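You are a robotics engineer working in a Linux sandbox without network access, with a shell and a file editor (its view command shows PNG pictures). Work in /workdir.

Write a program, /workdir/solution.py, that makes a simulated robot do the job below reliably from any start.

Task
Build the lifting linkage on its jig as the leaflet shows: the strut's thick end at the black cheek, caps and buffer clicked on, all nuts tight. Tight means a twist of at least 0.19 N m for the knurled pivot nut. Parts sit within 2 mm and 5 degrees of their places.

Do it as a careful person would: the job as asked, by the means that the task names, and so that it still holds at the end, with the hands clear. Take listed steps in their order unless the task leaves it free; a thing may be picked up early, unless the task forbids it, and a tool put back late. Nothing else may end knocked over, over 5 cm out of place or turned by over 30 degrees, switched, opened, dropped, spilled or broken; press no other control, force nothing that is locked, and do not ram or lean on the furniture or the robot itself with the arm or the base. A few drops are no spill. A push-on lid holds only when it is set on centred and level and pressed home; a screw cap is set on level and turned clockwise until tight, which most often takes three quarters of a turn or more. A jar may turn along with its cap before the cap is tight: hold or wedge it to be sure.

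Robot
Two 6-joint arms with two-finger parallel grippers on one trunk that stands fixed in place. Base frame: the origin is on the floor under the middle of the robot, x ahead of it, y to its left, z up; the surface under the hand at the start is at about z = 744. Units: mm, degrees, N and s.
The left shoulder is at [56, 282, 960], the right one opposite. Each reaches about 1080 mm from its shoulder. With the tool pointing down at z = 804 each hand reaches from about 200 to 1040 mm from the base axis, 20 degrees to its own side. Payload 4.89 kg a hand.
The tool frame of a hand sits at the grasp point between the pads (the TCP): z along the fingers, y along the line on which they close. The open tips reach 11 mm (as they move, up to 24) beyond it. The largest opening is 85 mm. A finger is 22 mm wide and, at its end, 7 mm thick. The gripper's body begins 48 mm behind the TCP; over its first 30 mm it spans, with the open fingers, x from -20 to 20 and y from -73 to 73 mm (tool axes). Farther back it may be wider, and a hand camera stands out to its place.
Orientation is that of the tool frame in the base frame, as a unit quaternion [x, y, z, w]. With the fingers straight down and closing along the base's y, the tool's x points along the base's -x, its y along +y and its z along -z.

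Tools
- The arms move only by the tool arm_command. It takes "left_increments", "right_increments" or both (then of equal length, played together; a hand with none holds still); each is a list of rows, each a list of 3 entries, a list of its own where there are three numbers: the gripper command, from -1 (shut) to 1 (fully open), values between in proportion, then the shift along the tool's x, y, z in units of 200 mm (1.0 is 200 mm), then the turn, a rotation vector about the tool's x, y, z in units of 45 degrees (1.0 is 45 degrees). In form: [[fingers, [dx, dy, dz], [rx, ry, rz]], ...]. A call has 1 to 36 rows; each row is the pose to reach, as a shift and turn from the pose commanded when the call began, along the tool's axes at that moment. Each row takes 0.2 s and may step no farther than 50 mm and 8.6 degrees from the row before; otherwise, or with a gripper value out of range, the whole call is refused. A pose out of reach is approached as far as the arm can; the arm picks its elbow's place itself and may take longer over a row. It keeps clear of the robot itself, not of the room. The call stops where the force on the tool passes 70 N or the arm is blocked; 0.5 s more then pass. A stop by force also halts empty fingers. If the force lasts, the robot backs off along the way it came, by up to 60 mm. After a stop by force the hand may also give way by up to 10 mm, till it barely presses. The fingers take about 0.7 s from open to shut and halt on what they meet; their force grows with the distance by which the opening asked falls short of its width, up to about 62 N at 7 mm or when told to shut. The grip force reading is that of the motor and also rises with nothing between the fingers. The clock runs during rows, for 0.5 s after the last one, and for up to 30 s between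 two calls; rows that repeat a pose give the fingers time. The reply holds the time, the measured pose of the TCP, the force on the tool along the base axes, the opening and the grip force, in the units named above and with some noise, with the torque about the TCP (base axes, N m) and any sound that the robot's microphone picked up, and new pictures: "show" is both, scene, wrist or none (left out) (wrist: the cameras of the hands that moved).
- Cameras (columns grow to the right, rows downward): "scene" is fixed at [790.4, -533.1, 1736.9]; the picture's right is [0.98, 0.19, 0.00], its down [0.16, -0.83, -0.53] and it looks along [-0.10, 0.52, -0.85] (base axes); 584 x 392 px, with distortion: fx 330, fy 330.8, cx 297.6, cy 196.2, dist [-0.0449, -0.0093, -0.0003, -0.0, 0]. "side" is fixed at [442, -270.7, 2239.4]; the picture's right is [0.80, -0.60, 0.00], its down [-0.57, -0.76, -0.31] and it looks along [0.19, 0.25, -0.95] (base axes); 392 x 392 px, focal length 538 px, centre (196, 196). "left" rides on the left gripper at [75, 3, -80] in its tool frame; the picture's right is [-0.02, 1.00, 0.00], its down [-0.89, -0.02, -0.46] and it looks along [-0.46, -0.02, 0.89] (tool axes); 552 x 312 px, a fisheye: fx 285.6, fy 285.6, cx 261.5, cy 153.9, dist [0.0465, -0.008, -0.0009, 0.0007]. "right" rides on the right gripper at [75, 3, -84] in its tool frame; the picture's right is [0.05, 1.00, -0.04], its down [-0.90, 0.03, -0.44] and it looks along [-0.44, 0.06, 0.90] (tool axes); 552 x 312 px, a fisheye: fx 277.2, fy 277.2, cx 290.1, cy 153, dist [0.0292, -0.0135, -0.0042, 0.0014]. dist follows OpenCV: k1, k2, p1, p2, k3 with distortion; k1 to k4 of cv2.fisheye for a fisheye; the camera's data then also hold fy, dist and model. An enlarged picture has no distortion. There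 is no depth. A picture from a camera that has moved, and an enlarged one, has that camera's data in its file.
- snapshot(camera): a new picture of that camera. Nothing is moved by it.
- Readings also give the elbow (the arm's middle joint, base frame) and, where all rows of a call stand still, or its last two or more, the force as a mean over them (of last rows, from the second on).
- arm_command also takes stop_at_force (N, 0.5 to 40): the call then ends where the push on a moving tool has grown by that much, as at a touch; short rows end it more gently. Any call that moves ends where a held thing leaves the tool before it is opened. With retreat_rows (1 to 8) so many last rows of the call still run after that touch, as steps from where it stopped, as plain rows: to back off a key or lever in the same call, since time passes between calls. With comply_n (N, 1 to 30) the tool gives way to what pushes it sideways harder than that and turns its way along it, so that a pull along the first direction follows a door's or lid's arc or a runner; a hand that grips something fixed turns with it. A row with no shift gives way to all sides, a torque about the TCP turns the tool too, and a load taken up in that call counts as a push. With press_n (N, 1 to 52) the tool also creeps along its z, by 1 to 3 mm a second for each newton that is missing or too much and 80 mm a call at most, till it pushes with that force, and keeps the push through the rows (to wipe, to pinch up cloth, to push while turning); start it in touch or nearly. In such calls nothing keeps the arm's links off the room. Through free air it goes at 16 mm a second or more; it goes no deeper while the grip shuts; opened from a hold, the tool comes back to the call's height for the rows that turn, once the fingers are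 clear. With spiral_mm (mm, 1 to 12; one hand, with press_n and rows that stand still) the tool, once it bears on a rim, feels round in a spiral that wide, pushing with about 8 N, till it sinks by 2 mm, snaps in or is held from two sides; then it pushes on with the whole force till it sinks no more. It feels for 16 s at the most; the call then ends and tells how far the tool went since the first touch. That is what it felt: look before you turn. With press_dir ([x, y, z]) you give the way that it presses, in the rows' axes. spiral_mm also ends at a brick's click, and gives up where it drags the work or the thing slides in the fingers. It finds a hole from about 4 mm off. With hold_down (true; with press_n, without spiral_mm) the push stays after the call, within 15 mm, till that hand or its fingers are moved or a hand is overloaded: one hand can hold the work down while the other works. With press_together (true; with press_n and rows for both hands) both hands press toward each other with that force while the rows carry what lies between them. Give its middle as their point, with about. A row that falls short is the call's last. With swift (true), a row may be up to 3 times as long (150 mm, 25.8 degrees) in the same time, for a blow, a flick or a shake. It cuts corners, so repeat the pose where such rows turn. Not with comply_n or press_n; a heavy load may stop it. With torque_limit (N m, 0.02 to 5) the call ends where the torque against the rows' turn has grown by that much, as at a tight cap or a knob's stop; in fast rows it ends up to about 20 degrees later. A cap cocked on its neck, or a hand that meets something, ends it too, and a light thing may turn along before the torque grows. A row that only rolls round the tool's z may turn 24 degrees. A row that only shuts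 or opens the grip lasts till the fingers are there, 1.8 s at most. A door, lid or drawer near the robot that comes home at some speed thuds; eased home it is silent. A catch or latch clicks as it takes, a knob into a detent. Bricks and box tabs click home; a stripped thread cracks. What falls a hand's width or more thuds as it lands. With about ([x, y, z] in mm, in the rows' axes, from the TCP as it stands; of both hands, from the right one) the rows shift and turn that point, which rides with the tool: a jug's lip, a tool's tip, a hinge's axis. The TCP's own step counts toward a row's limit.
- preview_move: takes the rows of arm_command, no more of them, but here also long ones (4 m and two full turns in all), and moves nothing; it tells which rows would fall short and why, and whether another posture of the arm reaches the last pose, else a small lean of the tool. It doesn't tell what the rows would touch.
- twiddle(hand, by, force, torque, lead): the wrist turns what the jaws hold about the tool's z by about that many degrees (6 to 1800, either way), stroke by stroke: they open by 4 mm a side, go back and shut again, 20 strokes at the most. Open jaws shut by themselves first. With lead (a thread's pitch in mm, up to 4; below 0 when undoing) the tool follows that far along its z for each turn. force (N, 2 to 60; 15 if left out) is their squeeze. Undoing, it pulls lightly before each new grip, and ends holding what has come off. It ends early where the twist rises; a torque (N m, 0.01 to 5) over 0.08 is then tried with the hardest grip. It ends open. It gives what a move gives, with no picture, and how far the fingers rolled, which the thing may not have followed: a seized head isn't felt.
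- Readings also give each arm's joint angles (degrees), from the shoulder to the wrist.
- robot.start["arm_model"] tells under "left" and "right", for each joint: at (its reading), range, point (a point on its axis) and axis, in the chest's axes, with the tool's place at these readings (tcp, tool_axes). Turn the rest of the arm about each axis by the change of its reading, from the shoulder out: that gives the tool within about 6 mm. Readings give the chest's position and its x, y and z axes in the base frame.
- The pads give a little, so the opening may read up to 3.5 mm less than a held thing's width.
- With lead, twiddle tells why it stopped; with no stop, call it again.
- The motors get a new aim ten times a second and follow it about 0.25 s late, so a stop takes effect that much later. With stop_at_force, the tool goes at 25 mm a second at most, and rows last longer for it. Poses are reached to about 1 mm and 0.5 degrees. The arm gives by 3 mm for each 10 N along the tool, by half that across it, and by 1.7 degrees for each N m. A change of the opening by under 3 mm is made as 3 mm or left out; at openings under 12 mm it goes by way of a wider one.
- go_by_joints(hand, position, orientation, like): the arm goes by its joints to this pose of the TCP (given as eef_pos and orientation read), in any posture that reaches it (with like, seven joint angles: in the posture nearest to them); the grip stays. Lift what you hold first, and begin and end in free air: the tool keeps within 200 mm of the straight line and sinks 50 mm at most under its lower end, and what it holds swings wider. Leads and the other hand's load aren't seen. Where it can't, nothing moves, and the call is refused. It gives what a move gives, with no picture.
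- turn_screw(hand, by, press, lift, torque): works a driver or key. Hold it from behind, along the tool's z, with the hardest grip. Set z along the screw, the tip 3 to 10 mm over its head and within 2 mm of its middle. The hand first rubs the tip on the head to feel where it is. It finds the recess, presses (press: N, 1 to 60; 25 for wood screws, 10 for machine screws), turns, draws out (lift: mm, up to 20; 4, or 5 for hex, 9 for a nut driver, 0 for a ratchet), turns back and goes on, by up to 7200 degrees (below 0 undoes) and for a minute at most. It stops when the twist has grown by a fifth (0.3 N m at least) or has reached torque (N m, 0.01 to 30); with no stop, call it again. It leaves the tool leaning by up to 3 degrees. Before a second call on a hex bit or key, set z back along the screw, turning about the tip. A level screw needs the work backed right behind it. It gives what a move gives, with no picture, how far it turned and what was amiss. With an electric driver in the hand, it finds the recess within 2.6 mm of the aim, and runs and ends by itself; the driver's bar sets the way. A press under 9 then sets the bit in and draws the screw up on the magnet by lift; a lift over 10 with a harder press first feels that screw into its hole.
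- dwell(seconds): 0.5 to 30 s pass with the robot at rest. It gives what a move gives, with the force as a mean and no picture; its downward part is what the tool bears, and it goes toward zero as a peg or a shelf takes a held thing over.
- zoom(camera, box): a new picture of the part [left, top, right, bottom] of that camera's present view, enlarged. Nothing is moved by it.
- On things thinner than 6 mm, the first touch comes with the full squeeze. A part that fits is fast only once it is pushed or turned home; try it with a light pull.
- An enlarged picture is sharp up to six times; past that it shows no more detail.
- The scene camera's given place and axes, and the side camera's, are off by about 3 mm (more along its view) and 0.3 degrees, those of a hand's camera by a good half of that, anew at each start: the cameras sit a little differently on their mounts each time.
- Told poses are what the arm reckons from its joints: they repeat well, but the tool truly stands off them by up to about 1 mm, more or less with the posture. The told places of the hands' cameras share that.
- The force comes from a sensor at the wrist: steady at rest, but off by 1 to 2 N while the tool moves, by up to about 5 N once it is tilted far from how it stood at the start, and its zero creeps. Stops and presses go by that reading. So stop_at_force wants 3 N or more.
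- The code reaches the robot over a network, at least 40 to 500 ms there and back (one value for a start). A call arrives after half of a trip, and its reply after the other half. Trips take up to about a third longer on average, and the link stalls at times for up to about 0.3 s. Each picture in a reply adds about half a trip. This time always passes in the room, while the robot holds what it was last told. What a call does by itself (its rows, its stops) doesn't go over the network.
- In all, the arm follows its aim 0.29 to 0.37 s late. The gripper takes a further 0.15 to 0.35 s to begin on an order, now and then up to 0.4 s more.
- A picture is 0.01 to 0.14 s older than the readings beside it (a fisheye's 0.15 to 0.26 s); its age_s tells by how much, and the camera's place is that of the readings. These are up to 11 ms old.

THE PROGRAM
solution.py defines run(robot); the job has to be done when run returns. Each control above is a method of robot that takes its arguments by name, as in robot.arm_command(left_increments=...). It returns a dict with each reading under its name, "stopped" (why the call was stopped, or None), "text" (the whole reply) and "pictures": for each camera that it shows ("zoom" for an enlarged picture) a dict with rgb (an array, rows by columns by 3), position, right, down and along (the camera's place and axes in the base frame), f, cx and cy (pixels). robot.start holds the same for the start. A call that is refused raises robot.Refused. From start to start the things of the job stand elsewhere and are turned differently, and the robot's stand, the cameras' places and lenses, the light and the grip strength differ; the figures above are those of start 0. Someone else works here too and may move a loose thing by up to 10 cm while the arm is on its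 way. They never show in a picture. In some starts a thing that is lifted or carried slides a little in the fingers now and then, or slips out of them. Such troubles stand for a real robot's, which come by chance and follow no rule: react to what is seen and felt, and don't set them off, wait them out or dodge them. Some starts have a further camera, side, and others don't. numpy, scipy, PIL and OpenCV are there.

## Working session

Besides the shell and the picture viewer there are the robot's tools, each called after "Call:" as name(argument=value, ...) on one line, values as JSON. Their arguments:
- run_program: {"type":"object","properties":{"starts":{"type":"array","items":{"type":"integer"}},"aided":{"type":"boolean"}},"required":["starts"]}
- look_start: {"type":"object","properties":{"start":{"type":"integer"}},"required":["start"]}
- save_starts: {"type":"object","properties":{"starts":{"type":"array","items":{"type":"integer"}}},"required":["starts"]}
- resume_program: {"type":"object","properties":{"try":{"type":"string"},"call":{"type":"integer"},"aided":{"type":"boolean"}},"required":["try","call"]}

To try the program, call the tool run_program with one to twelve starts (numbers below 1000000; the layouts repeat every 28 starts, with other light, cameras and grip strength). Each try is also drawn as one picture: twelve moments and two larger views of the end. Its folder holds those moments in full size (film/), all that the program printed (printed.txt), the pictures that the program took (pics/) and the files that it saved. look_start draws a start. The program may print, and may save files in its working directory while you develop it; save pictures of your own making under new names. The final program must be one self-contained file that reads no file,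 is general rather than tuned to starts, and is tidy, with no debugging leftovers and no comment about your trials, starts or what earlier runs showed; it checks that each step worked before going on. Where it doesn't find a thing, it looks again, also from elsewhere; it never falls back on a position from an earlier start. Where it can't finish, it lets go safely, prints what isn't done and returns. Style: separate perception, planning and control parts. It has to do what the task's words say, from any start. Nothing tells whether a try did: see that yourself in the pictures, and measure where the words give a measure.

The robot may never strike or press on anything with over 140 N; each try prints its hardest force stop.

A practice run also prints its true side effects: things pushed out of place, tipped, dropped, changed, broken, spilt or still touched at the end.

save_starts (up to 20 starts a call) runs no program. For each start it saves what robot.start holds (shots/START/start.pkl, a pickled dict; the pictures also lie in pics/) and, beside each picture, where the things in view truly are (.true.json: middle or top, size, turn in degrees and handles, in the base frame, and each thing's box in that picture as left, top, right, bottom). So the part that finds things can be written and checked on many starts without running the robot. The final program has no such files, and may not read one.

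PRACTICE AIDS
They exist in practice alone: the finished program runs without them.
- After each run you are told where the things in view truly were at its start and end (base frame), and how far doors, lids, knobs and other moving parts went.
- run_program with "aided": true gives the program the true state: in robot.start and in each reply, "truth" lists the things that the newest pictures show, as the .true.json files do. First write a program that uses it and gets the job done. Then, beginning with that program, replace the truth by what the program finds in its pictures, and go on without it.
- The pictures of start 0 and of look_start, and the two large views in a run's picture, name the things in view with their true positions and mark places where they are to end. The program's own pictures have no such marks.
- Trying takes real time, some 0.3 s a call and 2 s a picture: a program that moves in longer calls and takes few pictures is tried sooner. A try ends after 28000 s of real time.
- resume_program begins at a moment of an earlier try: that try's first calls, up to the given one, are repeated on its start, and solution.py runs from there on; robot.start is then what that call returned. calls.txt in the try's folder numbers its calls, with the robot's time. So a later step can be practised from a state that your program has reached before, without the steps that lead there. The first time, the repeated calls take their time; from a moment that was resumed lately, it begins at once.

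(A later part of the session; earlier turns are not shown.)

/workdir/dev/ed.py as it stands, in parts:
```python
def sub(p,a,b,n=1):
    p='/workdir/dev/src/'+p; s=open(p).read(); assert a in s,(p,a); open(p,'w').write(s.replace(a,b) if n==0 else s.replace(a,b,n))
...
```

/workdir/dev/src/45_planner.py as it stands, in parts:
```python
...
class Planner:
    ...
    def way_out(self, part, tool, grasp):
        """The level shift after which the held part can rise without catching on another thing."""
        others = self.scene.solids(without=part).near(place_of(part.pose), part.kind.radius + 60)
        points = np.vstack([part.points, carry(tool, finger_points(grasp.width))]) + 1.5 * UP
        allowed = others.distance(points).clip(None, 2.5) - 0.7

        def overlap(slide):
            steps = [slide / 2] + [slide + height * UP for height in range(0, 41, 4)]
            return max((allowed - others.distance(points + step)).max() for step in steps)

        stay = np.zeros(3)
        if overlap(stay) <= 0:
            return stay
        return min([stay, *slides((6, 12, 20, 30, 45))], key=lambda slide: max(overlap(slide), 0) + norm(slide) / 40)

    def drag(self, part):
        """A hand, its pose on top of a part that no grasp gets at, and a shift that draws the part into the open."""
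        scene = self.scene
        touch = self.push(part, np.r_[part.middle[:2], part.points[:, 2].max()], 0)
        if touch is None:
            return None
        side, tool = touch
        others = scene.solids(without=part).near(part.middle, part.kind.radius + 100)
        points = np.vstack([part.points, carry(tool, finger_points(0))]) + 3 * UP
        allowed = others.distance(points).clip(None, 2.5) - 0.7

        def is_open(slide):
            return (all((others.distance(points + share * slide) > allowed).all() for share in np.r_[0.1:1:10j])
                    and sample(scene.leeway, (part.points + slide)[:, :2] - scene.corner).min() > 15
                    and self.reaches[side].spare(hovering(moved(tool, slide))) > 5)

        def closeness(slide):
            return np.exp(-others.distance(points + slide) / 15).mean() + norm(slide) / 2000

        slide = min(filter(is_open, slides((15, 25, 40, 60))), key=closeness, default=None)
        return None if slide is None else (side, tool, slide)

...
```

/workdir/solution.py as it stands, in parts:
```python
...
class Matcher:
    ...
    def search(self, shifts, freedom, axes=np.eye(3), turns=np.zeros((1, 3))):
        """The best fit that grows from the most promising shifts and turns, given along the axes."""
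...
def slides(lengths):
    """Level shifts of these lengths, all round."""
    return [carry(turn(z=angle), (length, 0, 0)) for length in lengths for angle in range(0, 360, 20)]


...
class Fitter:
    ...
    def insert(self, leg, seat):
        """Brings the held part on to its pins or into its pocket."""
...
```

```bash
cd /workdir/dev && python3 - <<'EOF'
from ed import *
sub('45_planner.py','''        return min([stay, *slides((6, 12, 20, 30, 45))], key=lambda''','''        return min([stay, *slides((6, 12, 20, 30, 45))],
                   key=lambda''')
sub('45_planner.py','''"""A hand, its pose on top of a part that no grasp gets at, and a shift that draws the part into the open."""''','''"""A hand, its pose on top of a part that no grasp gets at, and a shift that draws it into the open."""''')
EOF
python3 build.py && cd .. && python3 - <<'EOF'
import ast,builtins,re,symtable
src=open('solution.py').read(); tree=ast.parse(src)
ns={}; exec(compile(src,'solution.py','exec'),ns) if False else None
import importlib,sys; sys.path.insert(0,'.'); m=importlib.import_module('solution')
def walk(t):
    for s in t.get_symbols():
        if s.is_global() and s.is_referenced() and not hasattr(m,s.get_name()) and not hasattr(builtins,s.get_name()): print('undefined',s.get_name(),t.get_name())
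        if t.get_type()=='function' and s.is_local() and not s.is_referenced() and s.get_name() not in('_','self','.0') and not any(s.get_name() in [x.get_name() for x in c.get_symbols()] for c in t.get_children()): print('unused local',s.get_name(),t.get_name())
    for c in t.get_children(): walk(c)
walk(symtable.symtable(src,'s','exec'))
names=[n.name for n in ast.walk(tree) if isinstance(n,(ast.FunctionDef,ast.ClassDef))]+[n for n in vars(m) if not n.startswith('__')]
print('unused:',[n for n in set(names) if len(re.findall(r'\b'+n+r'\b',src))<2 and not n.startswith('__')])
print([l.strip() for l in src.split('\n') if re.search(r'\b(trial|start \d|run \d|debug|open\()',l)])
EOF
rm -rf __pycache__; md5sum solution.py
```

```text
undefined s top
undefined at top
undefined half top
unused local radius outline
unused local start outline
unused local end outline
unused local spacing outline
unused local z frame
unused local x frame
unused local y frame
unused local y finger_points
unused local tip finger_points
unused local length tumbles
unused local across thin_edges
unused local here thin_edges
unused local score scan
unused local pose colours_agree
unused local points colours_agree
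unused local jig balance_white
unused local labels balance_white
unused local mount misses
unused local warp _flattened
unused local survey gone_from
unused local place gone_from
unused local kind loose
unused local space in_the_way_of
unused local space crowding
unused local without assembly_edges
unused local mount viewpoints
unused local point viewpoints
unused local distance viewpoints
unused local yaw viewpoints
unused local most_lean _costs
unused local others _costs
unused local side _costs
unused local grasp _costs
unused local pitch _righting_leg
unused local level route
unused local side _bends
unused local origin play
unused local fingers play
unused local robot __init__
unused local things touch_jig
unused local jig prepare
unused local place nearest_fitter
unused: []
[]
19ea78b16292556304df23331e06dd60  solution.py
```

Call:
run_program(starts=[74,75,84,85,86,87,89])

```text
start 74: the program ran to its end; ended at 1811 s after 901 calls; force stops 0; side effects: none; picture: runs/045_start74/film.png
truly, at the start (base frame, mm): pinned column cheek middle [794.0, -501.0, 772.0], turned -18.0 degrees; outer column cheek middle [865.0, 141.0, 760.0], turned -116.0 degrees; flanged bush middle [588.0, -169.0, 757.0], turned -119.0 degrees; flanged bush middle [596.0, -117.0, 757.0], turned 131.0 degrees; pinned head cheek middle [899.0, 42.0, 772.0], turned -65.0 degrees; outer head cheek middle [776.0, -598.0, 760.0], turned -83.0 degrees; flanged bush middle [691.0, -473.0, 757.0], turned 123.0 degrees; flanged bush middle [620.0, -554.0, 757.0], turned 2.0 degrees; gas strut middle [624.0, -357.0, 764.0], turned -103.0 degrees; linkage bar middle [653.0, -23.0, 755.0], turned -94.0 degrees; linkage bar middle [726.0, -221.0, 755.0], turned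 88.0 degrees; eye cap middle [704.0, -632.0, 749.0], turned 145.0 degrees; knurled pivot nut middle [697.0, 310.0, 750.0], turned -120.0 degrees; knurled pivot nut middle [683.0, -535.0, 750.0], turned -176.0 degrees; eye cap middle [709.0, 184.0, 749.0], turned -169.0 degrees; knurled pivot nut middle [714.0, -416.0, 750.0], turned 49.0 degrees
truly, at the end (base frame, mm): pinned column cheek middle [875.0, -88.0, 782.0], turned -100.0 degrees; outer column cheek middle [875.0, -88.0, 792.0], turned -100.0 degrees; flanged bush middle [916.0, -95.0, 775.0], turned -98.0 degrees; flanged bush middle [786.0, -357.0, 775.0], turned 44.0 degrees; pinned head cheek middle [827.0, -364.0, 782.0], turned -100.0 degrees; outer head cheek middle [827.0, -364.0, 792.0], turned -100.0 degrees; flanged bush middle [833.0, -81.0, 775.0], turned 85.0 degrees; flanged bush middle [869.0, -371.0, 775.0], turned -23.0 degrees; gas strut middle [850.0, -226.0, 773.0], turned -95.0 degrees; linkage bar middle [810.0, -219.0, 776.0], turned 80.0 degrees; linkage bar middle [893.0, -233.0, 776.0], turned 80.0 degrees; eye cap middle [840.0, -348.0, 782.0], turned 104.0 degrees; knurled pivot nut middle [868.0, -371.0, 802.0], turned -161.0 degrees; knurled pivot nut middle [833.0, -81.0, 802.0], turned -180.0 degrees; eye cap middle [862.0, -104.0, 782.0], turned 71.0 degrees; knurled pivot nut middle [916.0, -95.0, 802.0], turned 38.0 degrees
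Setback with the pinned column cheek in its pocket: the right arm was stopped (stopped in row 32 (right hand): the held thing left the tool).
Setback with the eye cap on the column stud: the eye cap is not where it was seen.
Setback with the flanged bush on the rear column pin: the right arm was stopped (stopped in row 23 (right hand): the held thing left the tool).
Setback with the linkage bar on the front bushes: the right arm was stopped (stopped in row 7 (right hand): the held thing left the tool).
Setback with the linkage bar on the front bushes: the right arm was stopped (stopped in row 5 (right hand): the held thing left the tool).
Setback with the knurled pivot nut on the rear column pin: the right arm was stopped (stopped in row 13 (right hand): the held thing left the tool).
The knurled pivot nut on the rear column pin is tight: it took 0.35 N m.
The knurled pivot nut on the front column pin is tight: it took 0.49 N m.
Setback with the knurled pivot nut on the rear head pin: the right arm was stopped (stopped in row 11 (right hand): the held thing left the tool).
Setback with the knurled pivot nut on the rear head pin: the right arm was stopped (stopped in row 14 (right hand): the held thing left the tool).
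The knurled pivot nut on the rear head pin is tight: it took 0.46 N m.
Setback with the knurled pivot nut on the front head pin: the right arm was stopped (stopped in row 7 (right hand): the held thing left the tool).
The knurled pivot nut on the front head pin is tight: it took 0.40 N m.
The linkage is built.

start 75: the program ran to its end; ended at 1279 s after 657 calls; force stops 0; side effects: none; picture: runs/045_start75/film.png
truly, at the start (base frame, mm): pinned column cheek middle [718.0, -370.0, 769.0], turned 96.0 degrees; outer column cheek middle [806.0, 280.0, 758.0], turned -42.0 degrees; flanged bush middle [610.0, -191.0, 754.0], turned 111.0 degrees; flanged bush middle [543.0, -407.0, 754.0], turned 165.0 degrees; pinned head cheek middle [819.0, 168.0, 769.0], turned 92.0 degrees; outer head cheek middle [780.0, -484.0, 758.0], turned 53.0 degrees; flanged bush middle [664.0, -569.0, 754.0], turned 71.0 degrees; flanged bush middle [543.0, -353.0, 754.0], turned -118.0 degrees; gas strut middle [483.0, -262.0, 761.0], turned -95.0 degrees; linkage bar middle [529.0, 144.0, 752.0], turned -99.0 degrees; linkage bar middle [611.0, 80.0, 752.0], turned -89.0 degrees; eye cap middle [574.0, 329.0, 746.0], turned -112.0 degrees; knurled pivot nut middle [516.0, 331.0, 747.0], turned 161.0 degrees; knurled pivot nut middle [543.0, -202.0, 747.0], turned 82.0 degrees; eye cap middle [469.0, -470.0, 746.0], turned -68.0 degrees; knurled pivot nut middle [642.0, -306.0, 747.0], turned -29.0 degrees
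truly, at the end (base frame, mm): pinned column cheek middle [742.0, 63.0, 779.0], turned -94.0 degrees; outer column cheek middle [741.0, 63.0, 788.0], turned -94.0 degrees; flanged bush middle [784.0, 60.0, 772.0], turned 108.0 degrees; flanged bush middle [768.0, -220.0, 772.0], turned 147.0 degrees; pinned head cheek middle [726.0, -217.0, 779.0], turned -93.0 degrees; outer head cheek middle [726.0, -217.0, 788.0], turned 87.0 degrees; flanged bush middle [684.0, -215.0, 772.0], turned 69.0 degrees; flanged bush middle [700.0, 65.0, 772.0], turned -107.0 degrees; gas strut middle [734.0, -77.0, 770.0], turned -89.0 degrees; linkage bar middle [776.0, -80.0, 773.0], turned -93.0 degrees; linkage bar middle [692.0, -75.0, 773.0], turned 87.0 degrees; eye cap middle [731.0, 45.0, 779.0], turned 139.0 degrees; knurled pivot nut middle [784.0, 60.0, 798.0], turned 154.0 degrees; knurled pivot nut middle [700.0, 65.0, 798.0], turned 76.0 degrees; eye cap middle [737.0, -200.0, 779.0], turned -87.0 degrees; knurled pivot nut middle [768.0, -220.0, 798.0], turned -81.0 degrees
Setback with the linkage bar on the rear bushes: the linkage bar is not where it was seen.
The knurled pivot nut on the rear column pin is tight: it took 0.33 N m.
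The knurled pivot nut on the front column pin is tight: it took 0.30 N m.
The knurled pivot nut on the rear head pin is tight: it took 0.34 N m.
The knurled pivot nut on the front head pin is tight: it took 0.35 N m.
The linkage is built.

start 84: the program ran to its end; ended at 1238 s after 640 calls; force stops 0; side effects: none; picture: runs/045_start84/film.png
truly, at the start (base frame, mm): pinned column cheek middle [965.0, -79.0, 773.0], turned -68.0 degrees; outer column cheek middle [770.0, 573.0, 761.0], turned -110.0 degrees; flanged bush middle [800.0, -298.0, 757.0], turned -162.0 degrees; flanged bush middle [509.0, 207.0, 757.0], turned 39.0 degrees; pinned head cheek middle [765.0, 397.0, 773.0], turned -106.0 degrees; outer head cheek middle [867.0, -256.0, 761.0], turned -124.0 degrees; flanged bush middle [812.0, -110.0, 757.0], turned 148.0 degrees; flanged bush middle [638.0, -281.0, 757.0], turned 179.0 degrees; gas strut middle [633.0, -73.0, 764.0], turned -75.0 degrees; linkage bar middle [548.0, 291.0, 755.0], turned -70.0 degrees; linkage bar middle [647.0, 260.0, 755.0], turned -73.0 degrees; eye cap middle [541.0, 578.0, 749.0], turned 20.0 degrees; knurled pivot nut middle [690.0, 500.0, 750.0], turned 56.0 degrees; knurled pivot nut middle [684.0, -72.0, 750.0], turned 57.0 degrees; eye cap middle [830.0, -170.0, 749.0], turned -177.0 degrees; knurled pivot nut middle [700.0, -332.0, 750.0], turned 117.0 degrees
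truly, at the end (base frame, mm): pinned column cheek middle [775.0, 279.0, 783.0], turned -79.0 degrees; outer column cheek middle [775.0, 279.0, 792.0], turned -79.0 degrees; flanged bush middle [869.0, 11.0, 775.0], turned -166.0 degrees; flanged bush middle [816.0, 286.0, 775.0], turned 21.0 degrees; pinned head cheek middle [828.0, 4.0, 783.0], turned -79.0 degrees; outer head cheek middle [828.0, 4.0, 792.0], turned -79.0 degrees; flanged bush middle [733.0, 271.0, 775.0], turned 174.0 degrees; flanged bush middle [787.0, -4.0, 775.0], turned 175.0 degrees; gas strut middle [801.0, 141.0, 773.0], turned -74.0 degrees; linkage bar middle [760.0, 133.0, 776.0], turned -79.0 degrees; linkage bar middle [843.0, 149.0, 776.0], turned -79.0 degrees; eye cap middle [768.0, 259.0, 783.0], turned -44.0 degrees; knurled pivot nut middle [816.0, 286.0, 802.0], turned 44.0 degrees; knurled pivot nut middle [733.0, 271.0, 802.0], turned 47.0 degrees; eye cap middle [835.0, 23.0, 783.0], turned -151.0 degrees; knurled pivot nut middle [870.0, 11.0, 802.0], turned 136.0 degrees
The knurled pivot nut on the rear column pin is tight: it took 0.43 N m.
The knurled pivot nut on the front column pin is tight: it took 0.33 N m.
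The knurled pivot nut on the rear head pin is tight: it took 0.42 N m.
The knurled pivot nut on the front head pin is tight: it took 0.42 N m.
The linkage is built.

start 85: the program ran to its end; ended at 1369 s after 663 calls; force stops 0; side effects: none; picture: runs/045_start85/film.png
truly, at the start (base frame, mm): pinned column cheek middle [714.0, 351.0, 763.0], turned -91.0 degrees; outer column cheek middle [856.0, -232.0, 750.0], turned 149.0 degrees; flanged bush middle [515.0, 6.0, 747.0], turned 33.0 degrees; flanged bush middle [613.0, 14.0, 747.0], turned 164.0 degrees; pinned head cheek middle [824.0, -162.0, 763.0], turned -66.0 degrees; outer head cheek middle [649.0, 448.0, 750.0], turned 82.0 degrees; flanged bush middle [491.0, -134.0, 747.0], turned 153.0 degrees; flanged bush middle [722.0, -341.0, 747.0], turned -104.0 degrees; gas strut middle [584.0, -171.0, 755.0], turned -74.0 degrees; linkage bar middle [430.0, 262.0, 746.0], turned -80.0 degrees; linkage bar middle [530.0, 223.0, 746.0], turned -87.0 degrees; eye cap middle [619.0, -123.0, 739.0], turned -89.0 degrees; knurled pivot nut middle [435.0, 486.0, 741.0], turned -74.0 degrees; knurled pivot nut middle [499.0, 507.0, 741.0], turned -75.0 degrees; eye cap middle [694.0, -252.0, 739.0], turned 117.0 degrees; knurled pivot nut middle [560.0, -391.0, 741.0], turned 135.0 degrees
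truly, at the end (base frame, mm): pinned column cheek middle [678.0, 237.0, 773.0], turned -81.0 degrees; outer column cheek middle [678.0, 237.0, 782.0], turned 99.0 degrees; flanged bush middle [720.0, 243.0, 765.0], turned 26.0 degrees; flanged bush middle [682.0, -46.0, 765.0], turned 144.0 degrees; pinned head cheek middle [723.0, -40.0, 773.0], turned -81.0 degrees; outer head cheek middle [724.0, -40.0, 782.0], turned 99.0 degrees; flanged bush middle [637.0, 230.0, 765.0], turned 147.0 degrees; flanged bush middle [765.0, -33.0, 765.0], turned -110.0 degrees; gas strut middle [701.0, 98.0, 764.0], turned -76.0 degrees; linkage bar middle [660.0, 92.0, 767.0], turned -81.0 degrees; linkage bar middle [743.0, 105.0, 767.0], turned -81.0 degrees; eye cap middle [671.0, 217.0, 773.0], turned -170.0 degrees; knurled pivot nut middle [637.0, 230.0, 792.0], turned -97.0 degrees; knurled pivot nut middle [720.0, 243.0, 792.0], turned -95.0 degrees; eye cap middle [730.0, -20.0, 773.0], turned 81.0 degrees; knurled pivot nut middle [682.0, -46.0, 792.0], turned 132.0 degrees
The knurled pivot nut on the rear column pin is tight: it took 0.63 N m.
The knurled pivot nut on the front column pin is tight: it took 0.68 N m.
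The knurled pivot nut on the rear head pin is tight: it took 0.59 N m.
The knurled pivot nut on the front head pin is tight: it took 0.67 N m.
The linkage is built.

start 86: the program ran to its end; ended at 1443 s after 823 calls; force stops 0; side effects: none; picture: runs/045_start86/film.png
truly, at the start (base frame, mm): pinned column cheek middle [700.0, 305.0, 772.0], turned -76.0 degrees; outer column cheek middle [715.0, -375.0, 759.0], turned 48.0 degrees; flanged bush middle [467.0, 59.0, 756.0], turned 70.0 degrees; flanged bush middle [538.0, -384.0, 756.0], turned -7.0 degrees; pinned head cheek middle [777.0, -263.0, 772.0], turned -114.0 degrees; outer head cheek middle [781.0, 429.0, 759.0], turned -25.0 degrees; flanged bush middle [621.0, -483.0, 756.0], turned 147.0 degrees; flanged bush middle [617.0, -343.0, 756.0], turned 34.0 degrees; gas strut middle [494.0, -136.0, 764.0], turned -91.0 degrees; linkage bar middle [534.0, 204.0, 755.0], turned -95.0 degrees; linkage bar middle [584.0, 147.0, 755.0], turned -93.0 degrees; eye cap middle [583.0, 393.0, 748.0], turned 114.0 degrees; knurled pivot nut middle [541.0, -275.0, 750.0], turned 109.0 degrees; knurled pivot nut middle [669.0, 461.0, 750.0], turned -25.0 degrees; eye cap middle [592.0, -233.0, 748.0], turned -110.0 degrees; knurled pivot nut middle [498.0, -465.0, 750.0], turned 133.0 degrees
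truly, at the end (base frame, mm): pinned column cheek middle [728.0, 157.0, 782.0], turned -93.0 degrees; outer column cheek middle [727.0, 157.0, 791.0], turned 87.0 degrees; flanged bush middle [672.0, -120.0, 774.0], turned 166.0 degrees; flanged bush middle [686.0, 159.0, 774.0], turned -25.0 degrees; pinned head cheek middle [714.0, -122.0, 782.0], turned -93.0 degrees; outer head cheek middle [714.0, -122.0, 791.0], turned -93.0 degrees; flanged bush middle [756.0, -125.0, 774.0], turned 129.0 degrees; flanged bush middle [769.0, 155.0, 774.0], turned 77.0 degrees; gas strut middle [721.0, 17.0, 773.0], turned -88.0 degrees; linkage bar middle [679.0, 19.0, 776.0], turned -93.0 degrees; linkage bar middle [763.0, 15.0, 776.0], turned -93.0 degrees; eye cap middle [717.0, 140.0, 782.0], turned 21.0 degrees; knurled pivot nut middle [686.0, 159.0, 801.0], turned 102.0 degrees; knurled pivot nut middle [769.0, 155.0, 801.0], turned -35.0 degrees; eye cap middle [725.0, -105.0, 782.0], turned -143.0 degrees; knurled pivot nut middle [672.0, -120.0, 801.0], turned 127.0 degrees
Setback with the flanged bush on the rear column pin: the left arm was stopped (stopped in row 13 (left hand): the held thing left the tool).
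The knurled pivot nut on the rear column pin is tight: it took 0.35 N m.
The knurled pivot nut on the front column pin is tight: it took 0.33 N m.
Setback with the knurled pivot nut on the rear head pin: the right arm was stopped (stopped in row 16 (right hand): the held thing left the tool).
The knurled pivot nut on the rear head pin is tight: it took 0.34 N m.
The knurled pivot nut on the front head pin is tight: it took 0.32 N m.
The linkage is built.

start 87: the program ran to its end; ended at 1472 s after 651 calls; force stops 0; side effects: none; picture: runs/045_start87/film.png
truly, at the start (base frame, mm): pinned column cheek middle [861.0, 177.0, 766.0], turned 56.0 degrees; outer column cheek middle [796.0, -467.0, 755.0], turned -53.0 degrees; flanged bush middle [684.0, -73.0, 751.0], turned -74.0 degrees; flanged bush middle [546.0, -123.0, 751.0], turned -1.0 degrees; pinned head cheek middle [760.0, -324.0, 766.0], turned -101.0 degrees; outer head cheek middle [889.0, 293.0, 755.0], turned 45.0 degrees; flanged bush middle [680.0, -140.0, 751.0], turned -92.0 degrees; flanged bush middle [667.0, -230.0, 751.0], turned 160.0 degrees; gas strut middle [581.0, -215.0, 758.0], turned -102.0 degrees; linkage bar middle [639.0, 165.0, 749.0], turned -96.0 degrees; linkage bar middle [722.0, 120.0, 749.0], turned -111.0 degrees; eye cap middle [671.0, -445.0, 743.0], turned 75.0 degrees; knurled pivot nut middle [616.0, -409.0, 744.0], turned 58.0 degrees; knurled pivot nut middle [927.0, 376.0, 744.0], turned 50.0 degrees; eye cap middle [676.0, 425.0, 743.0], turned 51.0 degrees; knurled pivot nut middle [646.0, -172.0, 744.0], turned -97.0 degrees
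truly, at the end (base frame, mm): pinned column cheek middle [847.0, 63.0, 776.0], turned -101.0 degrees; outer column cheek middle [847.0, 63.0, 786.0], turned -101.0 degrees; flanged bush middle [888.0, 55.0, 769.0], turned -70.0 degrees; flanged bush middle [753.0, -205.0, 769.0], turned 4.0 degrees; pinned head cheek middle [794.0, -212.0, 776.0], turned -101.0 degrees; outer head cheek middle [794.0, -212.0, 786.0], turned 79.0 degrees; flanged bush middle [806.0, 71.0, 769.0], turned -133.0 degrees; flanged bush middle [835.0, -220.0, 769.0], turned 149.0 degrees; gas strut middle [821.0, -75.0, 767.0], turned -96.0 degrees; linkage bar middle [780.0, -67.0, 770.0], turned -101.0 degrees; linkage bar middle [862.0, -83.0, 770.0], turned -101.0 degrees; eye cap middle [808.0, -197.0, 776.0], turned 49.0 degrees; knurled pivot nut middle [836.0, -221.0, 796.0], turned 57.0 degrees; knurled pivot nut middle [806.0, 71.0, 796.0], turned 45.0 degrees; eye cap middle [834.0, 47.0, 776.0], turned -35.0 degrees; knurled pivot nut middle [888.0, 54.0, 796.0], turned -112.0 degrees
Setback with the eye cap on the head stud: the eye cap is not where it was seen.
The knurled pivot nut on the rear column pin is tight: it took 0.37 N m.
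The knurled pivot nut on the front column pin is tight: it took 0.48 N m.
The knurled pivot nut on the rear head pin is tight: it took 0.37 N m.
The knurled pivot nut on the front head pin is tight: it took 0.31 N m.
The linkage is built.

start 89: the program ran to its end; ended at 1490 s after 682 calls; force stops 0; side effects: none; picture: runs/045_start89/film.png
truly, at the start (base frame, mm): pinned column cheek middle [793.0, 235.0, 771.0], turned 105.0 degrees; outer column cheek middle [793.0, 383.0, 759.0], turned -31.0 degrees; flanged bush middle [610.0, -35.0, 755.0], turned -100.0 degrees; flanged bush middle [624.0, -104.0, 755.0], turned -74.0 degrees; pinned head cheek middle [816.0, -289.0, 771.0], turned -76.0 degrees; outer head cheek middle [673.0, -422.0, 759.0], turned -51.0 degrees; flanged bush middle [691.0, -259.0, 755.0], turned -102.0 degrees; flanged bush middle [559.0, -441.0, 755.0], turned -95.0 degrees; gas strut middle [520.0, -263.0, 752.0], turned -83.0 degrees; linkage bar middle [555.0, 118.0, 754.0], turned -105.0 degrees; linkage bar middle [644.0, 183.0, 754.0], turned -110.0 degrees; eye cap middle [604.0, -236.0, 747.0], turned -163.0 degrees; knurled pivot nut middle [640.0, -322.0, 749.0], turned -115.0 degrees; knurled pivot nut middle [618.0, 335.0, 749.0], turned -26.0 degrees; eye cap middle [537.0, 310.0, 747.0], turned 88.0 degrees; knurled pivot nut middle [575.0, -550.0, 749.0], turned -85.0 degrees
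truly, at the end (base frame, mm): pinned column cheek middle [775.0, 101.0, 781.0], turned -94.0 degrees; outer column cheek middle [774.0, 101.0, 790.0], turned -94.0 degrees; flanged bush middle [817.0, 99.0, 773.0], turned -88.0 degrees; flanged bush middle [733.0, 103.0, 773.0], turned -93.0 degrees; pinned head cheek middle [759.0, -179.0, 781.0], turned -93.0 degrees; outer head cheek middle [758.0, -179.0, 790.0], turned -94.0 degrees; flanged bush middle [800.0, -182.0, 773.0], turned 164.0 degrees; flanged bush middle [717.0, -177.0, 773.0], turned -99.0 degrees; gas strut middle [766.0, -39.0, 772.0], turned -89.0 degrees; linkage bar middle [725.0, -37.0, 775.0], turned -93.0 degrees; linkage bar middle [809.0, -41.0, 775.0], turned -93.0 degrees; eye cap middle [770.0, -161.0, 781.0], turned 148.0 degrees; knurled pivot nut middle [733.0, 103.0, 800.0], turned -123.0 degrees; knurled pivot nut middle [817.0, 98.0, 800.0], turned -34.0 degrees; eye cap middle [764.0, 83.0, 781.0], turned 25.0 degrees; knurled pivot nut middle [717.0, -176.0, 800.0], turned -95.0 degrees
The knurled pivot nut on the rear column pin is tight: it took 0.35 N m.
The knurled pivot nut on the front column pin is tight: it took 0.33 N m.
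The knurled pivot nut on the rear head pin is tight: it took 0.30 N m.
The knurled pivot nut on the front head pin is tight: it took 0.33 N m.
The linkage is built.
```

```bash
cd /workdir; md5sum solution.py
```

```text
19ea78b16292556304df23331e06dd60  solution.py
```

Call:
run_program(starts=[20,21,22,23,24,25,26])

```text
start 20: the program ran to its end; ended at 1605 s after 664 calls; force stops 0; side effects: none; picture: runs/046_start20/film.png
truly, at the start (base frame, mm): pinned column cheek middle [766.0, -184.0, 759.0], turned -93.0 degrees; outer column cheek middle [787.0, -309.0, 747.0], turned 103.0 degrees; flanged bush middle [630.0, 32.0, 743.0], turned 165.0 degrees; flanged bush middle [619.0, -43.0, 743.0], turned -166.0 degrees; pinned head cheek middle [697.0, 328.0, 759.0], turned 75.0 degrees; outer head cheek middle [701.0, 450.0, 747.0], turned 95.0 degrees; flanged bush middle [647.0, -349.0, 743.0], turned 9.0 degrees; flanged bush middle [559.0, -201.0, 743.0], turned 27.0 degrees; gas strut middle [491.0, -104.0, 750.0], turned -93.0 degrees; linkage bar middle [519.0, 258.0, 741.0], turned -100.0 degrees; linkage bar middle [588.0, 233.0, 741.0], turned -93.0 degrees; eye cap middle [663.0, -159.0, 735.0], turned -178.0 degrees; knurled pivot nut middle [591.0, 534.0, 736.0], turned 44.0 degrees; knurled pivot nut middle [578.0, 448.0, 736.0], turned -49.0 degrees; eye cap middle [568.0, -136.0, 735.0], turned 87.0 degrees; knurled pivot nut middle [567.0, -404.0, 736.0], turned 33.0 degrees
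truly, at the end (base frame, mm): pinned column cheek middle [729.0, 201.0, 769.0], turned -90.0 degrees; outer column cheek middle [730.0, 201.0, 778.0], turned 90.0 degrees; flanged bush middle [687.0, 201.0, 761.0], turned 149.0 degrees; flanged bush middle [772.0, 200.0, 761.0], turned -166.0 degrees; pinned head cheek middle [728.0, -79.0, 769.0], turned -90.0 degrees; outer head cheek middle [728.0, -79.0, 778.0], turned 89.0 degrees; flanged bush middle [686.0, -79.0, 761.0], turned 24.0 degrees; flanged bush middle [770.0, -80.0, 761.0], turned 12.0 degrees; gas strut middle [728.0, 61.0, 759.0], turned -86.0 degrees; linkage bar middle [772.0, 60.0, 762.0], turned -90.0 degrees; linkage bar middle [687.0, 61.0, 763.0], turned -90.0 degrees; eye cap middle [738.0, -62.0, 769.0], turned 76.0 degrees; knurled pivot nut middle [687.0, 201.0, 788.0], turned 30.0 degrees; knurled pivot nut middle [771.0, 200.0, 788.0], turned -60.0 degrees; eye cap middle [719.0, 183.0, 769.0], turned -4.0 degrees; knurled pivot nut middle [686.0, -79.0, 788.0], turned 17.0 degrees
The knurled pivot nut on the rear column pin is tight: it took 0.63 N m.
The knurled pivot nut on the front column pin is tight: it took 0.73 N m.
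The knurled pivot nut on the rear head pin is tight: it took 0.55 N m.
The knurled pivot nut on the front head pin is tight: it took 0.78 N m.
The linkage is built.

start 21: the program ran to its end; ended at 638 s after 256 calls; force stops 0; side effects: none; picture: runs/046_start21/film.png
truly, at the start (base frame, mm): pinned column cheek middle [924.0, -415.0, 767.0], turned -39.0 degrees; outer column cheek middle [883.0, 249.0, 755.0], turned -80.0 degrees; flanged bush middle [658.0, -231.0, 752.0], turned -127.0 degrees; flanged bush middle [680.0, -166.0, 752.0], turned -96.0 degrees; pinned head cheek middle [971.0, 128.0, 767.0], turned -172.0 degrees; outer head cheek middle [798.0, -548.0, 755.0], turned -46.0 degrees; flanged bush middle [723.0, -399.0, 752.0], turned -59.0 degrees; flanged bush middle [575.0, -113.0, 752.0], turned 105.0 degrees; gas strut middle [584.0, -333.0, 754.0], turned -118.0 degrees; linkage bar middle [642.0, 111.0, 750.0], turned -110.0 degrees; linkage bar middle [735.0, 77.0, 750.0], turned -106.0 degrees; eye cap middle [709.0, -332.0, 744.0], turned -106.0 degrees; knurled pivot nut middle [669.0, 309.0, 745.0], turned -83.0 degrees; knurled pivot nut middle [777.0, 287.0, 745.0], turned -54.0 degrees; eye cap middle [676.0, -327.0, 744.0], turned -105.0 degrees; knurled pivot nut middle [681.0, -614.0, 745.0], turned 43.0 degrees
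truly, at the end (base frame, mm): pinned column cheek middle [851.0, 20.0, 777.0], turned -100.0 degrees; outer column cheek middle [883.0, 249.0, 755.0], turned -80.0 degrees; flanged bush middle [658.0, -231.0, 752.0], turned -127.0 degrees; flanged bush middle [680.0, -166.0, 752.0], turned -96.0 degrees; pinned head cheek middle [799.0, -255.0, 777.0], turned -101.0 degrees; outer head cheek middle [798.0, -548.0, 755.0], turned -46.0 degrees; flanged bush middle [723.0, -399.0, 752.0], turned -59.0 degrees; flanged bush middle [575.0, -113.0, 752.0], turned 105.0 degrees; gas strut middle [608.0, -93.0, 748.0], turned -117.0 degrees; linkage bar middle [642.0, 111.0, 750.0], turned -110.0 degrees; linkage bar middle [735.0, 77.0, 750.0], turned -106.0 degrees; eye cap middle [709.0, -332.0, 744.0], turned -106.0 degrees; knurled pivot nut middle [669.0, 309.0, 745.0], turned -83.0 degrees; knurled pivot nut middle [777.0, 287.0, 745.0], turned -54.0 degrees; eye cap middle [676.0, -327.0, 744.0], turned -105.0 degrees; knurled pivot nut middle [681.0, -614.0, 745.0], turned 43.0 degrees
Setback with the gas strut on the studs: the right arm was stopped (stopped in row 5 (right hand): the held thing left the tool).
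Stopped: the right arm was stopped (stopped in row 5 (right hand): the held thing left the tool). Not done: gas strut on the studs, eye cap on the column stud, eye cap on the head stud, buffer on its peg, flanged bush on the rear column pin, flanged bush on the front column pin, flanged bush on the rear head pin, flanged bush on the front head pin, linkage bar on the rear bushes, linkage bar on the front bushes, outer column cheek on its pins, outer head cheek on its pins, knurled pivot nut on the rear column pin, knurled pivot nut on the front column pin, knurled pivot nut on the rear head pin, knurled pivot nut on the front head pin.

start 22: the program ran to its end; ended at 893 s after 549 calls; force stops 0; side effects: none; picture: runs/046_start22/film.png
truly, at the start (base frame, mm): pinned column cheek middle [715.0, -450.0, 769.0], turned -112.0 degrees; outer column cheek middle [632.0, -529.0, 756.0], turned 177.0 degrees; flanged bush middle [568.0, -284.0, 753.0], turned -68.0 degrees; flanged bush middle [510.0, -301.0, 753.0], turned 23.0 degrees; pinned head cheek middle [764.0, 70.0, 769.0], turned -92.0 degrees; outer head cheek middle [785.0, 157.0, 756.0], turned 82.0 degrees; flanged bush middle [520.0, -232.0, 753.0], turned 71.0 degrees; flanged bush middle [438.0, -503.0, 753.0], turned -60.0 degrees; gas strut middle [460.0, -278.0, 760.0], turned -105.0 degrees; linkage bar middle [549.0, 84.0, 751.0], turned -114.0 degrees; linkage bar middle [649.0, 96.0, 751.0], turned -111.0 degrees; knurled pivot nut middle [568.0, 325.0, 746.0], turned 106.0 degrees; knurled pivot nut middle [766.0, 342.0, 746.0], turned -86.0 degrees; eye cap middle [580.0, -382.0, 745.0], turned -85.0 degrees; knurled pivot nut middle [522.0, -679.0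, 746.0], turned 93.0 degrees; knurled pivot nut middle [498.0, -576.0, 746.0], turned 17.0 degrees
truly, at the end (base frame, mm): pinned column cheek middle [727.0, -45.0, 779.0], turned -99.0 degrees; outer column cheek middle [632.0, -529.0, 756.0], turned 177.0 degrees; flanged bush middle [568.0, -284.0, 753.0], turned -68.0 degrees; flanged bush middle [510.0, -301.0, 753.0], turned 23.0 degrees; pinned head cheek middle [681.0, -322.0, 779.0], turned -100.0 degrees; outer head cheek middle [785.0, 157.0, 756.0], turned 82.0 degrees; flanged bush middle [520.0, -232.0, 753.0], turned 71.0 degrees; flanged bush middle [438.0, -503.0, 753.0], turned -60.0 degrees; gas strut middle [704.0, -183.0, 769.0], turned -95.0 degrees; linkage bar middle [549.0, 84.0, 751.0], turned -114.0 degrees; linkage bar middle [649.0, 96.0, 751.0], turned -111.0 degrees; eye cap middle [636.0, -491.0, 745.0], turned -84.0 degrees; knurled pivot nut middle [568.0, 325.0, 746.0], turned 106.0 degrees; knurled pivot nut middle [766.0, 342.0, 746.0], turned -86.0 degrees; eye cap middle [714.0, -61.0, 778.0], turned 146.0 degrees; knurled pivot nut middle [522.0, -679.0, 746.0], turned 93.0 degrees
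Setback with the pinned head cheek in its pocket: the pinned head cheek is not where it was seen.
Setback with the eye cap on the head stud: no eye cap is found within reach.
Setback with the eye cap on the head stud: no eye cap is found within reach.
Setback with the eye cap on the head stud: no eye cap is found within reach.
Setback with the eye cap on the head stud: no eye cap is found within reach.
Setback with the eye cap on the head stud: no eye cap is found within reach.
Setback with the eye cap on the head stud: no eye cap is found within reach.
Setback with the eye cap on the head stud: no eye cap is found within reach.
Setback with the eye cap on the head stud: no eye cap is found within reach.
Setback with the eye cap on the head stud: no eye cap is found within reach.
Setback with the eye cap on the head stud: no eye cap is found within reach.
Setback with the eye cap on the head stud: no eye cap is found within reach.
Setback with the eye cap on the head stud: no eye cap is found within reach.
Setback with the eye cap on the head stud: no eye cap is found within reach.
Setback with the eye cap on the head stud: no eye cap is found within reach.
Stopped: no eye cap is found within reach. Not done: eye cap on the head stud, buffer on its peg, flanged bush on the rear column pin, flanged bush on the front column pin, flanged bush on the rear head pin, flanged bush on the front head pin, linkage bar on the rear bushes, linkage bar on the front bushes, outer column cheek on its pins, outer head cheek on its pins, knurled pivot nut on the rear column pin, knurled pivot nut on the front column pin, knurled pivot nut on the rear head pin, knurled pivot nut on the front head pin.

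start 23: the program ran to its end; ended at 1468 s after 718 calls; force stops 0; side effects: none; picture: runs/046_start23/film.png
truly, at the start (base frame, mm): pinned column cheek middle [911.0, -128.0, 766.0], turned -74.0 degrees; outer column cheek middle [991.0, -225.0, 752.0], turned -64.0 degrees; flanged bush middle [811.0, -186.0, 750.0], turned -141.0 degrees; flanged bush middle [866.0, -250.0, 750.0], turned 5.0 degrees; pinned head cheek middle [754.0, 377.0, 766.0], turned 97.0 degrees; outer head cheek middle [813.0, 490.0, 752.0], turned 124.0 degrees; flanged bush middle [721.0, -273.0, 750.0], turned 109.0 degrees; flanged bush middle [802.0, -286.0, 750.0], turned -104.0 degrees; gas strut middle [669.0, -108.0, 757.0], turned -88.0 degrees; linkage bar middle [575.0, 279.0, 748.0], turned -78.0 degrees; linkage bar middle [650.0, 274.0, 748.0], turned -78.0 degrees; eye cap middle [853.0, -205.0, 742.0], turned -54.0 degrees; knurled pivot nut middle [721.0, -7.0, 743.0], turned 15.0 degrees; knurled pivot nut middle [764.0, 618.0, 743.0], turned 11.0 degrees; eye cap middle [692.0, -300.0, 742.0], turned -114.0 degrees; knurled pivot nut middle [562.0, 530.0, 743.0], turned 132.0 degrees
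truly, at the end (base frame, mm): pinned column cheek middle [819.0, 274.0, 776.0], turned -78.0 degrees; outer column cheek middle [820.0, 274.0, 785.0], turned -78.0 degrees; flanged bush middle [860.0, 283.0, 768.0], turned -113.0 degrees; flanged bush middle [919.0, 9.0, 768.0], turned 17.0 degrees; pinned head cheek middle [878.0, 1.0, 776.0], turned -78.0 degrees; outer head cheek middle [878.0, 1.0, 785.0], turned 102.0 degrees; flanged bush middle [778.0, 266.0, 768.0], turned 151.0 degrees; flanged bush middle [837.0, -8.0, 768.0], turned -91.0 degrees; gas strut middle [848.0, 137.0, 766.0], turned -73.0 degrees; linkage bar middle [808.0, 129.0, 769.0], turned -78.0 degrees; linkage bar middle [890.0, 146.0, 769.0], turned -78.0 degrees; eye cap middle [884.0, 20.0, 775.0], turned 3.0 degrees; knurled pivot nut middle [860.0, 283.0, 795.0], turned 6.0 degrees; knurled pivot nut middle [837.0, -8.0, 795.0], turned 3.0 degrees; eye cap middle [813.0, 255.0, 775.0], turned -102.0 degrees; knurled pivot nut middle [778.0, 265.0, 795.0], turned 121.0 degrees
The knurled pivot nut on the rear column pin is tight: it took 0.32 N m.
The knurled pivot nut on the front column pin is tight: it took 0.32 N m.
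Setback with the knurled pivot nut on the rear head pin: the knurled pivot nut is not where it was seen.
The knurled pivot nut on the rear head pin is tight: it took 0.31 N m.
The knurled pivot nut on the front head pin is tight: it took 0.35 N m.
The linkage is built.

start 24: the program ran to its end; ended at 1290 s after 675 calls; force stops 0; side effects: none; picture: runs/046_start24/film.png
truly, at the start (base frame, mm): pinned column cheek middle [792.0, -212.0, 769.0], turned -91.0 degrees; outer column cheek middle [786.0, 449.0, 758.0], turned 117.0 degrees; flanged bush middle [599.0, 34.0, 754.0], turned 39.0 degrees; flanged bush middle [541.0, -314.0, 754.0], turned 22.0 degrees; pinned head cheek middle [793.0, 270.0, 769.0], turned -82.0 degrees; outer head cheek middle [921.0, -298.0, 758.0], turned 74.0 degrees; flanged bush middle [721.0, -373.0, 754.0], turned 57.0 degrees; flanged bush middle [659.0, -93.0, 754.0], turned -141.0 degrees; gas strut middle [573.0, -176.0, 761.0], turned -83.0 degrees; linkage bar middle [523.0, 227.0, 752.0], turned -69.0 degrees; linkage bar middle [631.0, 215.0, 752.0], turned -88.0 degrees; eye cap middle [685.0, -206.0, 746.0], turned 98.0 degrees; knurled pivot nut middle [578.0, 506.0, 747.0], turned 119.0 degrees; knurled pivot nut middle [475.0, 470.0, 747.0], turned 79.0 degrees; eye cap middle [798.0, -402.0, 746.0], turned -61.0 degrees; knurled pivot nut middle [667.0, -453.0, 747.0], turned 57.0 degrees
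truly, at the end (base frame, mm): pinned column cheek middle [743.0, 169.0, 779.0], turned -84.0 degrees; outer column cheek middle [744.0, 169.0, 789.0], turned 96.0 degrees; flanged bush middle [785.0, 173.0, 772.0], turned 15.0 degrees; flanged bush middle [731.0, -113.0, 772.0], turned 29.0 degrees; pinned head cheek middle [772.0, -109.0, 779.0], turned -84.0 degrees; outer head cheek middle [773.0, -109.0, 789.0], turned 96.0 degrees; flanged bush middle [814.0, -105.0, 772.0], turned 47.0 degrees; flanged bush middle [702.0, 165.0, 772.0], turned -151.0 degrees; gas strut middle [758.0, 30.0, 770.0], turned -79.0 degrees; linkage bar middle [800.0, 34.0, 773.0], turned -84.0 degrees; linkage bar middle [717.0, 26.0, 773.0], turned 96.0 degrees; eye cap middle [735.0, 151.0, 779.0], turned -1.0 degrees; knurled pivot nut middle [785.0, 174.0, 799.0], turned 111.0 degrees; knurled pivot nut middle [702.0, 165.0, 799.0], turned 79.0 degrees; eye cap middle [781.0, -91.0, 779.0], turned -85.0 degrees; knurled pivot nut middle [731.0, -114.0, 799.0], turned 47.0 degrees
The knurled pivot nut on the rear column pin is tight: it took 0.85 N m.
The knurled pivot nut on the front column pin is tight: it took 0.32 N m.
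The knurled pivot nut on the rear head pin is tight: it took 0.71 N m.
The knurled pivot nut on the front head pin is tight: it took 0.78 N m.
The linkage is built.

start 25: the program ran to its end; ended at 1234 s after 682 calls; force stops 0; side effects: none; picture: runs/046_start25/film.png
truly, at the start (base frame, mm): pinned column cheek middle [742.0, -54.0, 774.0], turned 112.0 degrees; outer column cheek middle [652.0, 590.0, 763.0], turned 60.0 degrees; flanged bush middle [501.0, -263.0, 759.0], turned -58.0 degrees; flanged bush middle [729.0, -129.0, 759.0], turned 66.0 degrees; pinned head cheek middle [681.0, 477.0, 774.0], turned 121.0 degrees; outer head cheek middle [852.0, -169.0, 763.0], turned -107.0 degrees; flanged bush middle [568.0, 31.0, 759.0], turned 4.0 degrees; flanged bush middle [531.0, 69.0, 759.0], turned -96.0 degrees; gas strut middle [481.0, -37.0, 766.0], turned -79.0 degrees; linkage bar middle [424.0, 375.0, 757.0], turned -81.0 degrees; linkage bar middle [512.0, 325.0, 757.0], turned -86.0 degrees; eye cap middle [738.0, -298.0, 751.0], turned -23.0 degrees; knurled pivot nut middle [481.0, 575.0, 752.0], turned -124.0 degrees; knurled pivot nut middle [544.0, -8.0, 752.0], turned 4.0 degrees; eye cap middle [609.0, 678.0, 751.0], turned 31.0 degrees; knurled pivot nut middle [594.0, -43.0, 752.0], turned 19.0 degrees
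truly, at the end (base frame, mm): pinned column cheek middle [660.0, 324.0, 784.0], turned -81.0 degrees; outer column cheek middle [660.0, 324.0, 794.0], turned 99.0 degrees; flanged bush middle [663.0, 41.0, 777.0], turned -64.0 degrees; flanged bush middle [746.0, 54.0, 777.0], turned 60.0 degrees; pinned head cheek middle [705.0, 48.0, 784.0], turned -81.0 degrees; outer head cheek middle [705.0, 48.0, 794.0], turned -81.0 degrees; flanged bush middle [618.0, 317.0, 777.0], turned -32.0 degrees; flanged bush middle [701.0, 330.0, 777.0], turned -87.0 degrees; gas strut middle [682.0, 186.0, 775.0], turned -76.0 degrees; linkage bar middle [641.0, 179.0, 778.0], turned -81.0 degrees; linkage bar middle [724.0, 192.0, 778.0], turned -81.0 degrees; eye cap middle [712.0, 67.0, 784.0], turned -44.0 degrees; knurled pivot nut middle [701.0, 330.0, 804.0], turned -118.0 degrees; knurled pivot nut middle [618.0, 317.0, 804.0], turned 23.0 degrees; eye cap middle [653.0, 304.0, 784.0], turned -65.0 degrees; knurled pivot nut middle [746.0, 54.0, 804.0], turned 7.0 degrees
Setback with the pinned head cheek in its pocket: the pinned head cheek is not where it was seen.
Setback with the eye cap on the column stud: the left arm was stopped (stopped in row 14 (left hand): the held thing left the tool).
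The knurled pivot nut on the rear column pin is tight: it took 0.32 N m.
The knurled pivot nut on the front column pin is tight: it took 0.30 N m.
The knurled pivot nut on the rear head pin is tight: it took 0.35 N m.
The knurled pivot nut on the front head pin is tight: it took 0.35 N m.
The linkage is built.

start 26: the program ran to its end; ended at 1153 s after 630 calls; force stops 0; side effects: none; picture: runs/046_start26/film.png
truly, at the start (base frame, mm): pinned column cheek middle [748.0, 348.0, 769.0], turned 123.0 degrees; outer column cheek middle [688.0, 467.0, 757.0], turned -68.0 degrees; flanged bush middle [521.0, 197.0, 754.0], turned 93.0 degrees; flanged bush middle [634.0, -325.0, 754.0], turned 171.0 degrees; pinned head cheek middle [753.0, -220.0, 769.0], turned 96.0 degrees; outer head cheek middle [863.0, -329.0, 757.0], turned 124.0 degrees; flanged bush middle [625.0, -48.0, 754.0], turned -22.0 degrees; flanged bush middle [634.0, -134.0, 754.0], turned -75.0 degrees; gas strut middle [520.0, -110.0, 750.0], turned -89.0 degrees; linkage bar middle [468.0, 227.0, 752.0], turned -83.0 degrees; linkage bar middle [589.0, 246.0, 752.0], turned 78.0 degrees; eye cap middle [536.0, 256.0, 746.0], turned -76.0 degrees; knurled pivot nut middle [656.0, -189.0, 747.0], turned 122.0 degrees; knurled pivot nut middle [623.0, 495.0, 747.0], turned -156.0 degrees; eye cap middle [622.0, -260.0, 746.0], turned -79.0 degrees; knurled pivot nut middle [642.0, -413.0, 747.0], turned -108.0 degrees
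truly, at the end (base frame, mm): pinned column cheek middle [719.0, 198.0, 779.0], turned -84.0 degrees; outer column cheek middle [719.0, 198.0, 788.0], turned -84.0 degrees; flanged bush middle [760.0, 202.0, 771.0], turned 96.0 degrees; flanged bush middle [708.0, -85.0, 771.0], turned 178.0 degrees; pinned head cheek middle [750.0, -80.0, 779.0], turned -84.0 degrees; outer head cheek middle [750.0, -81.0, 788.0], turned 96.0 degrees; flanged bush middle [677.0, 194.0, 771.0], turned -31.0 degrees; flanged bush middle [791.0, -76.0, 771.0], turned -84.0 degrees; gas strut middle [734.0, 59.0, 770.0], turned -79.0 degrees; linkage bar middle [693.0, 54.0, 773.0], turned -84.0 degrees; linkage bar middle [776.0, 63.0, 773.0], turned -84.0 degrees; eye cap middle [711.0, 179.0, 779.0], turned -146.0 degrees; knurled pivot nut middle [677.0, 193.0, 798.0], turned 88.0 degrees; knurled pivot nut middle [761.0, 202.0, 798.0], turned -147.0 degrees; eye cap middle [758.0, -61.0, 779.0], turned -87.0 degrees; knurled pivot nut middle [708.0, -85.0, 798.0], turned -112.0 degrees
Setback with the pinned head cheek in its pocket: the pinned head cheek has turned in the fingers.
Setback with the flanged bush on the rear column pin: the flanged bush is not where it was seen.
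The knurled pivot nut on the rear column pin is tight: it took 0.63 N m.
The knurled pivot nut on the front column pin is tight: it took 0.53 N m.
The knurled pivot nut on the rear head pin is tight: it took 0.59 N m.
The knurled pivot nut on the front head pin is tight: it took 0.45 N m.
The linkage is built.
```

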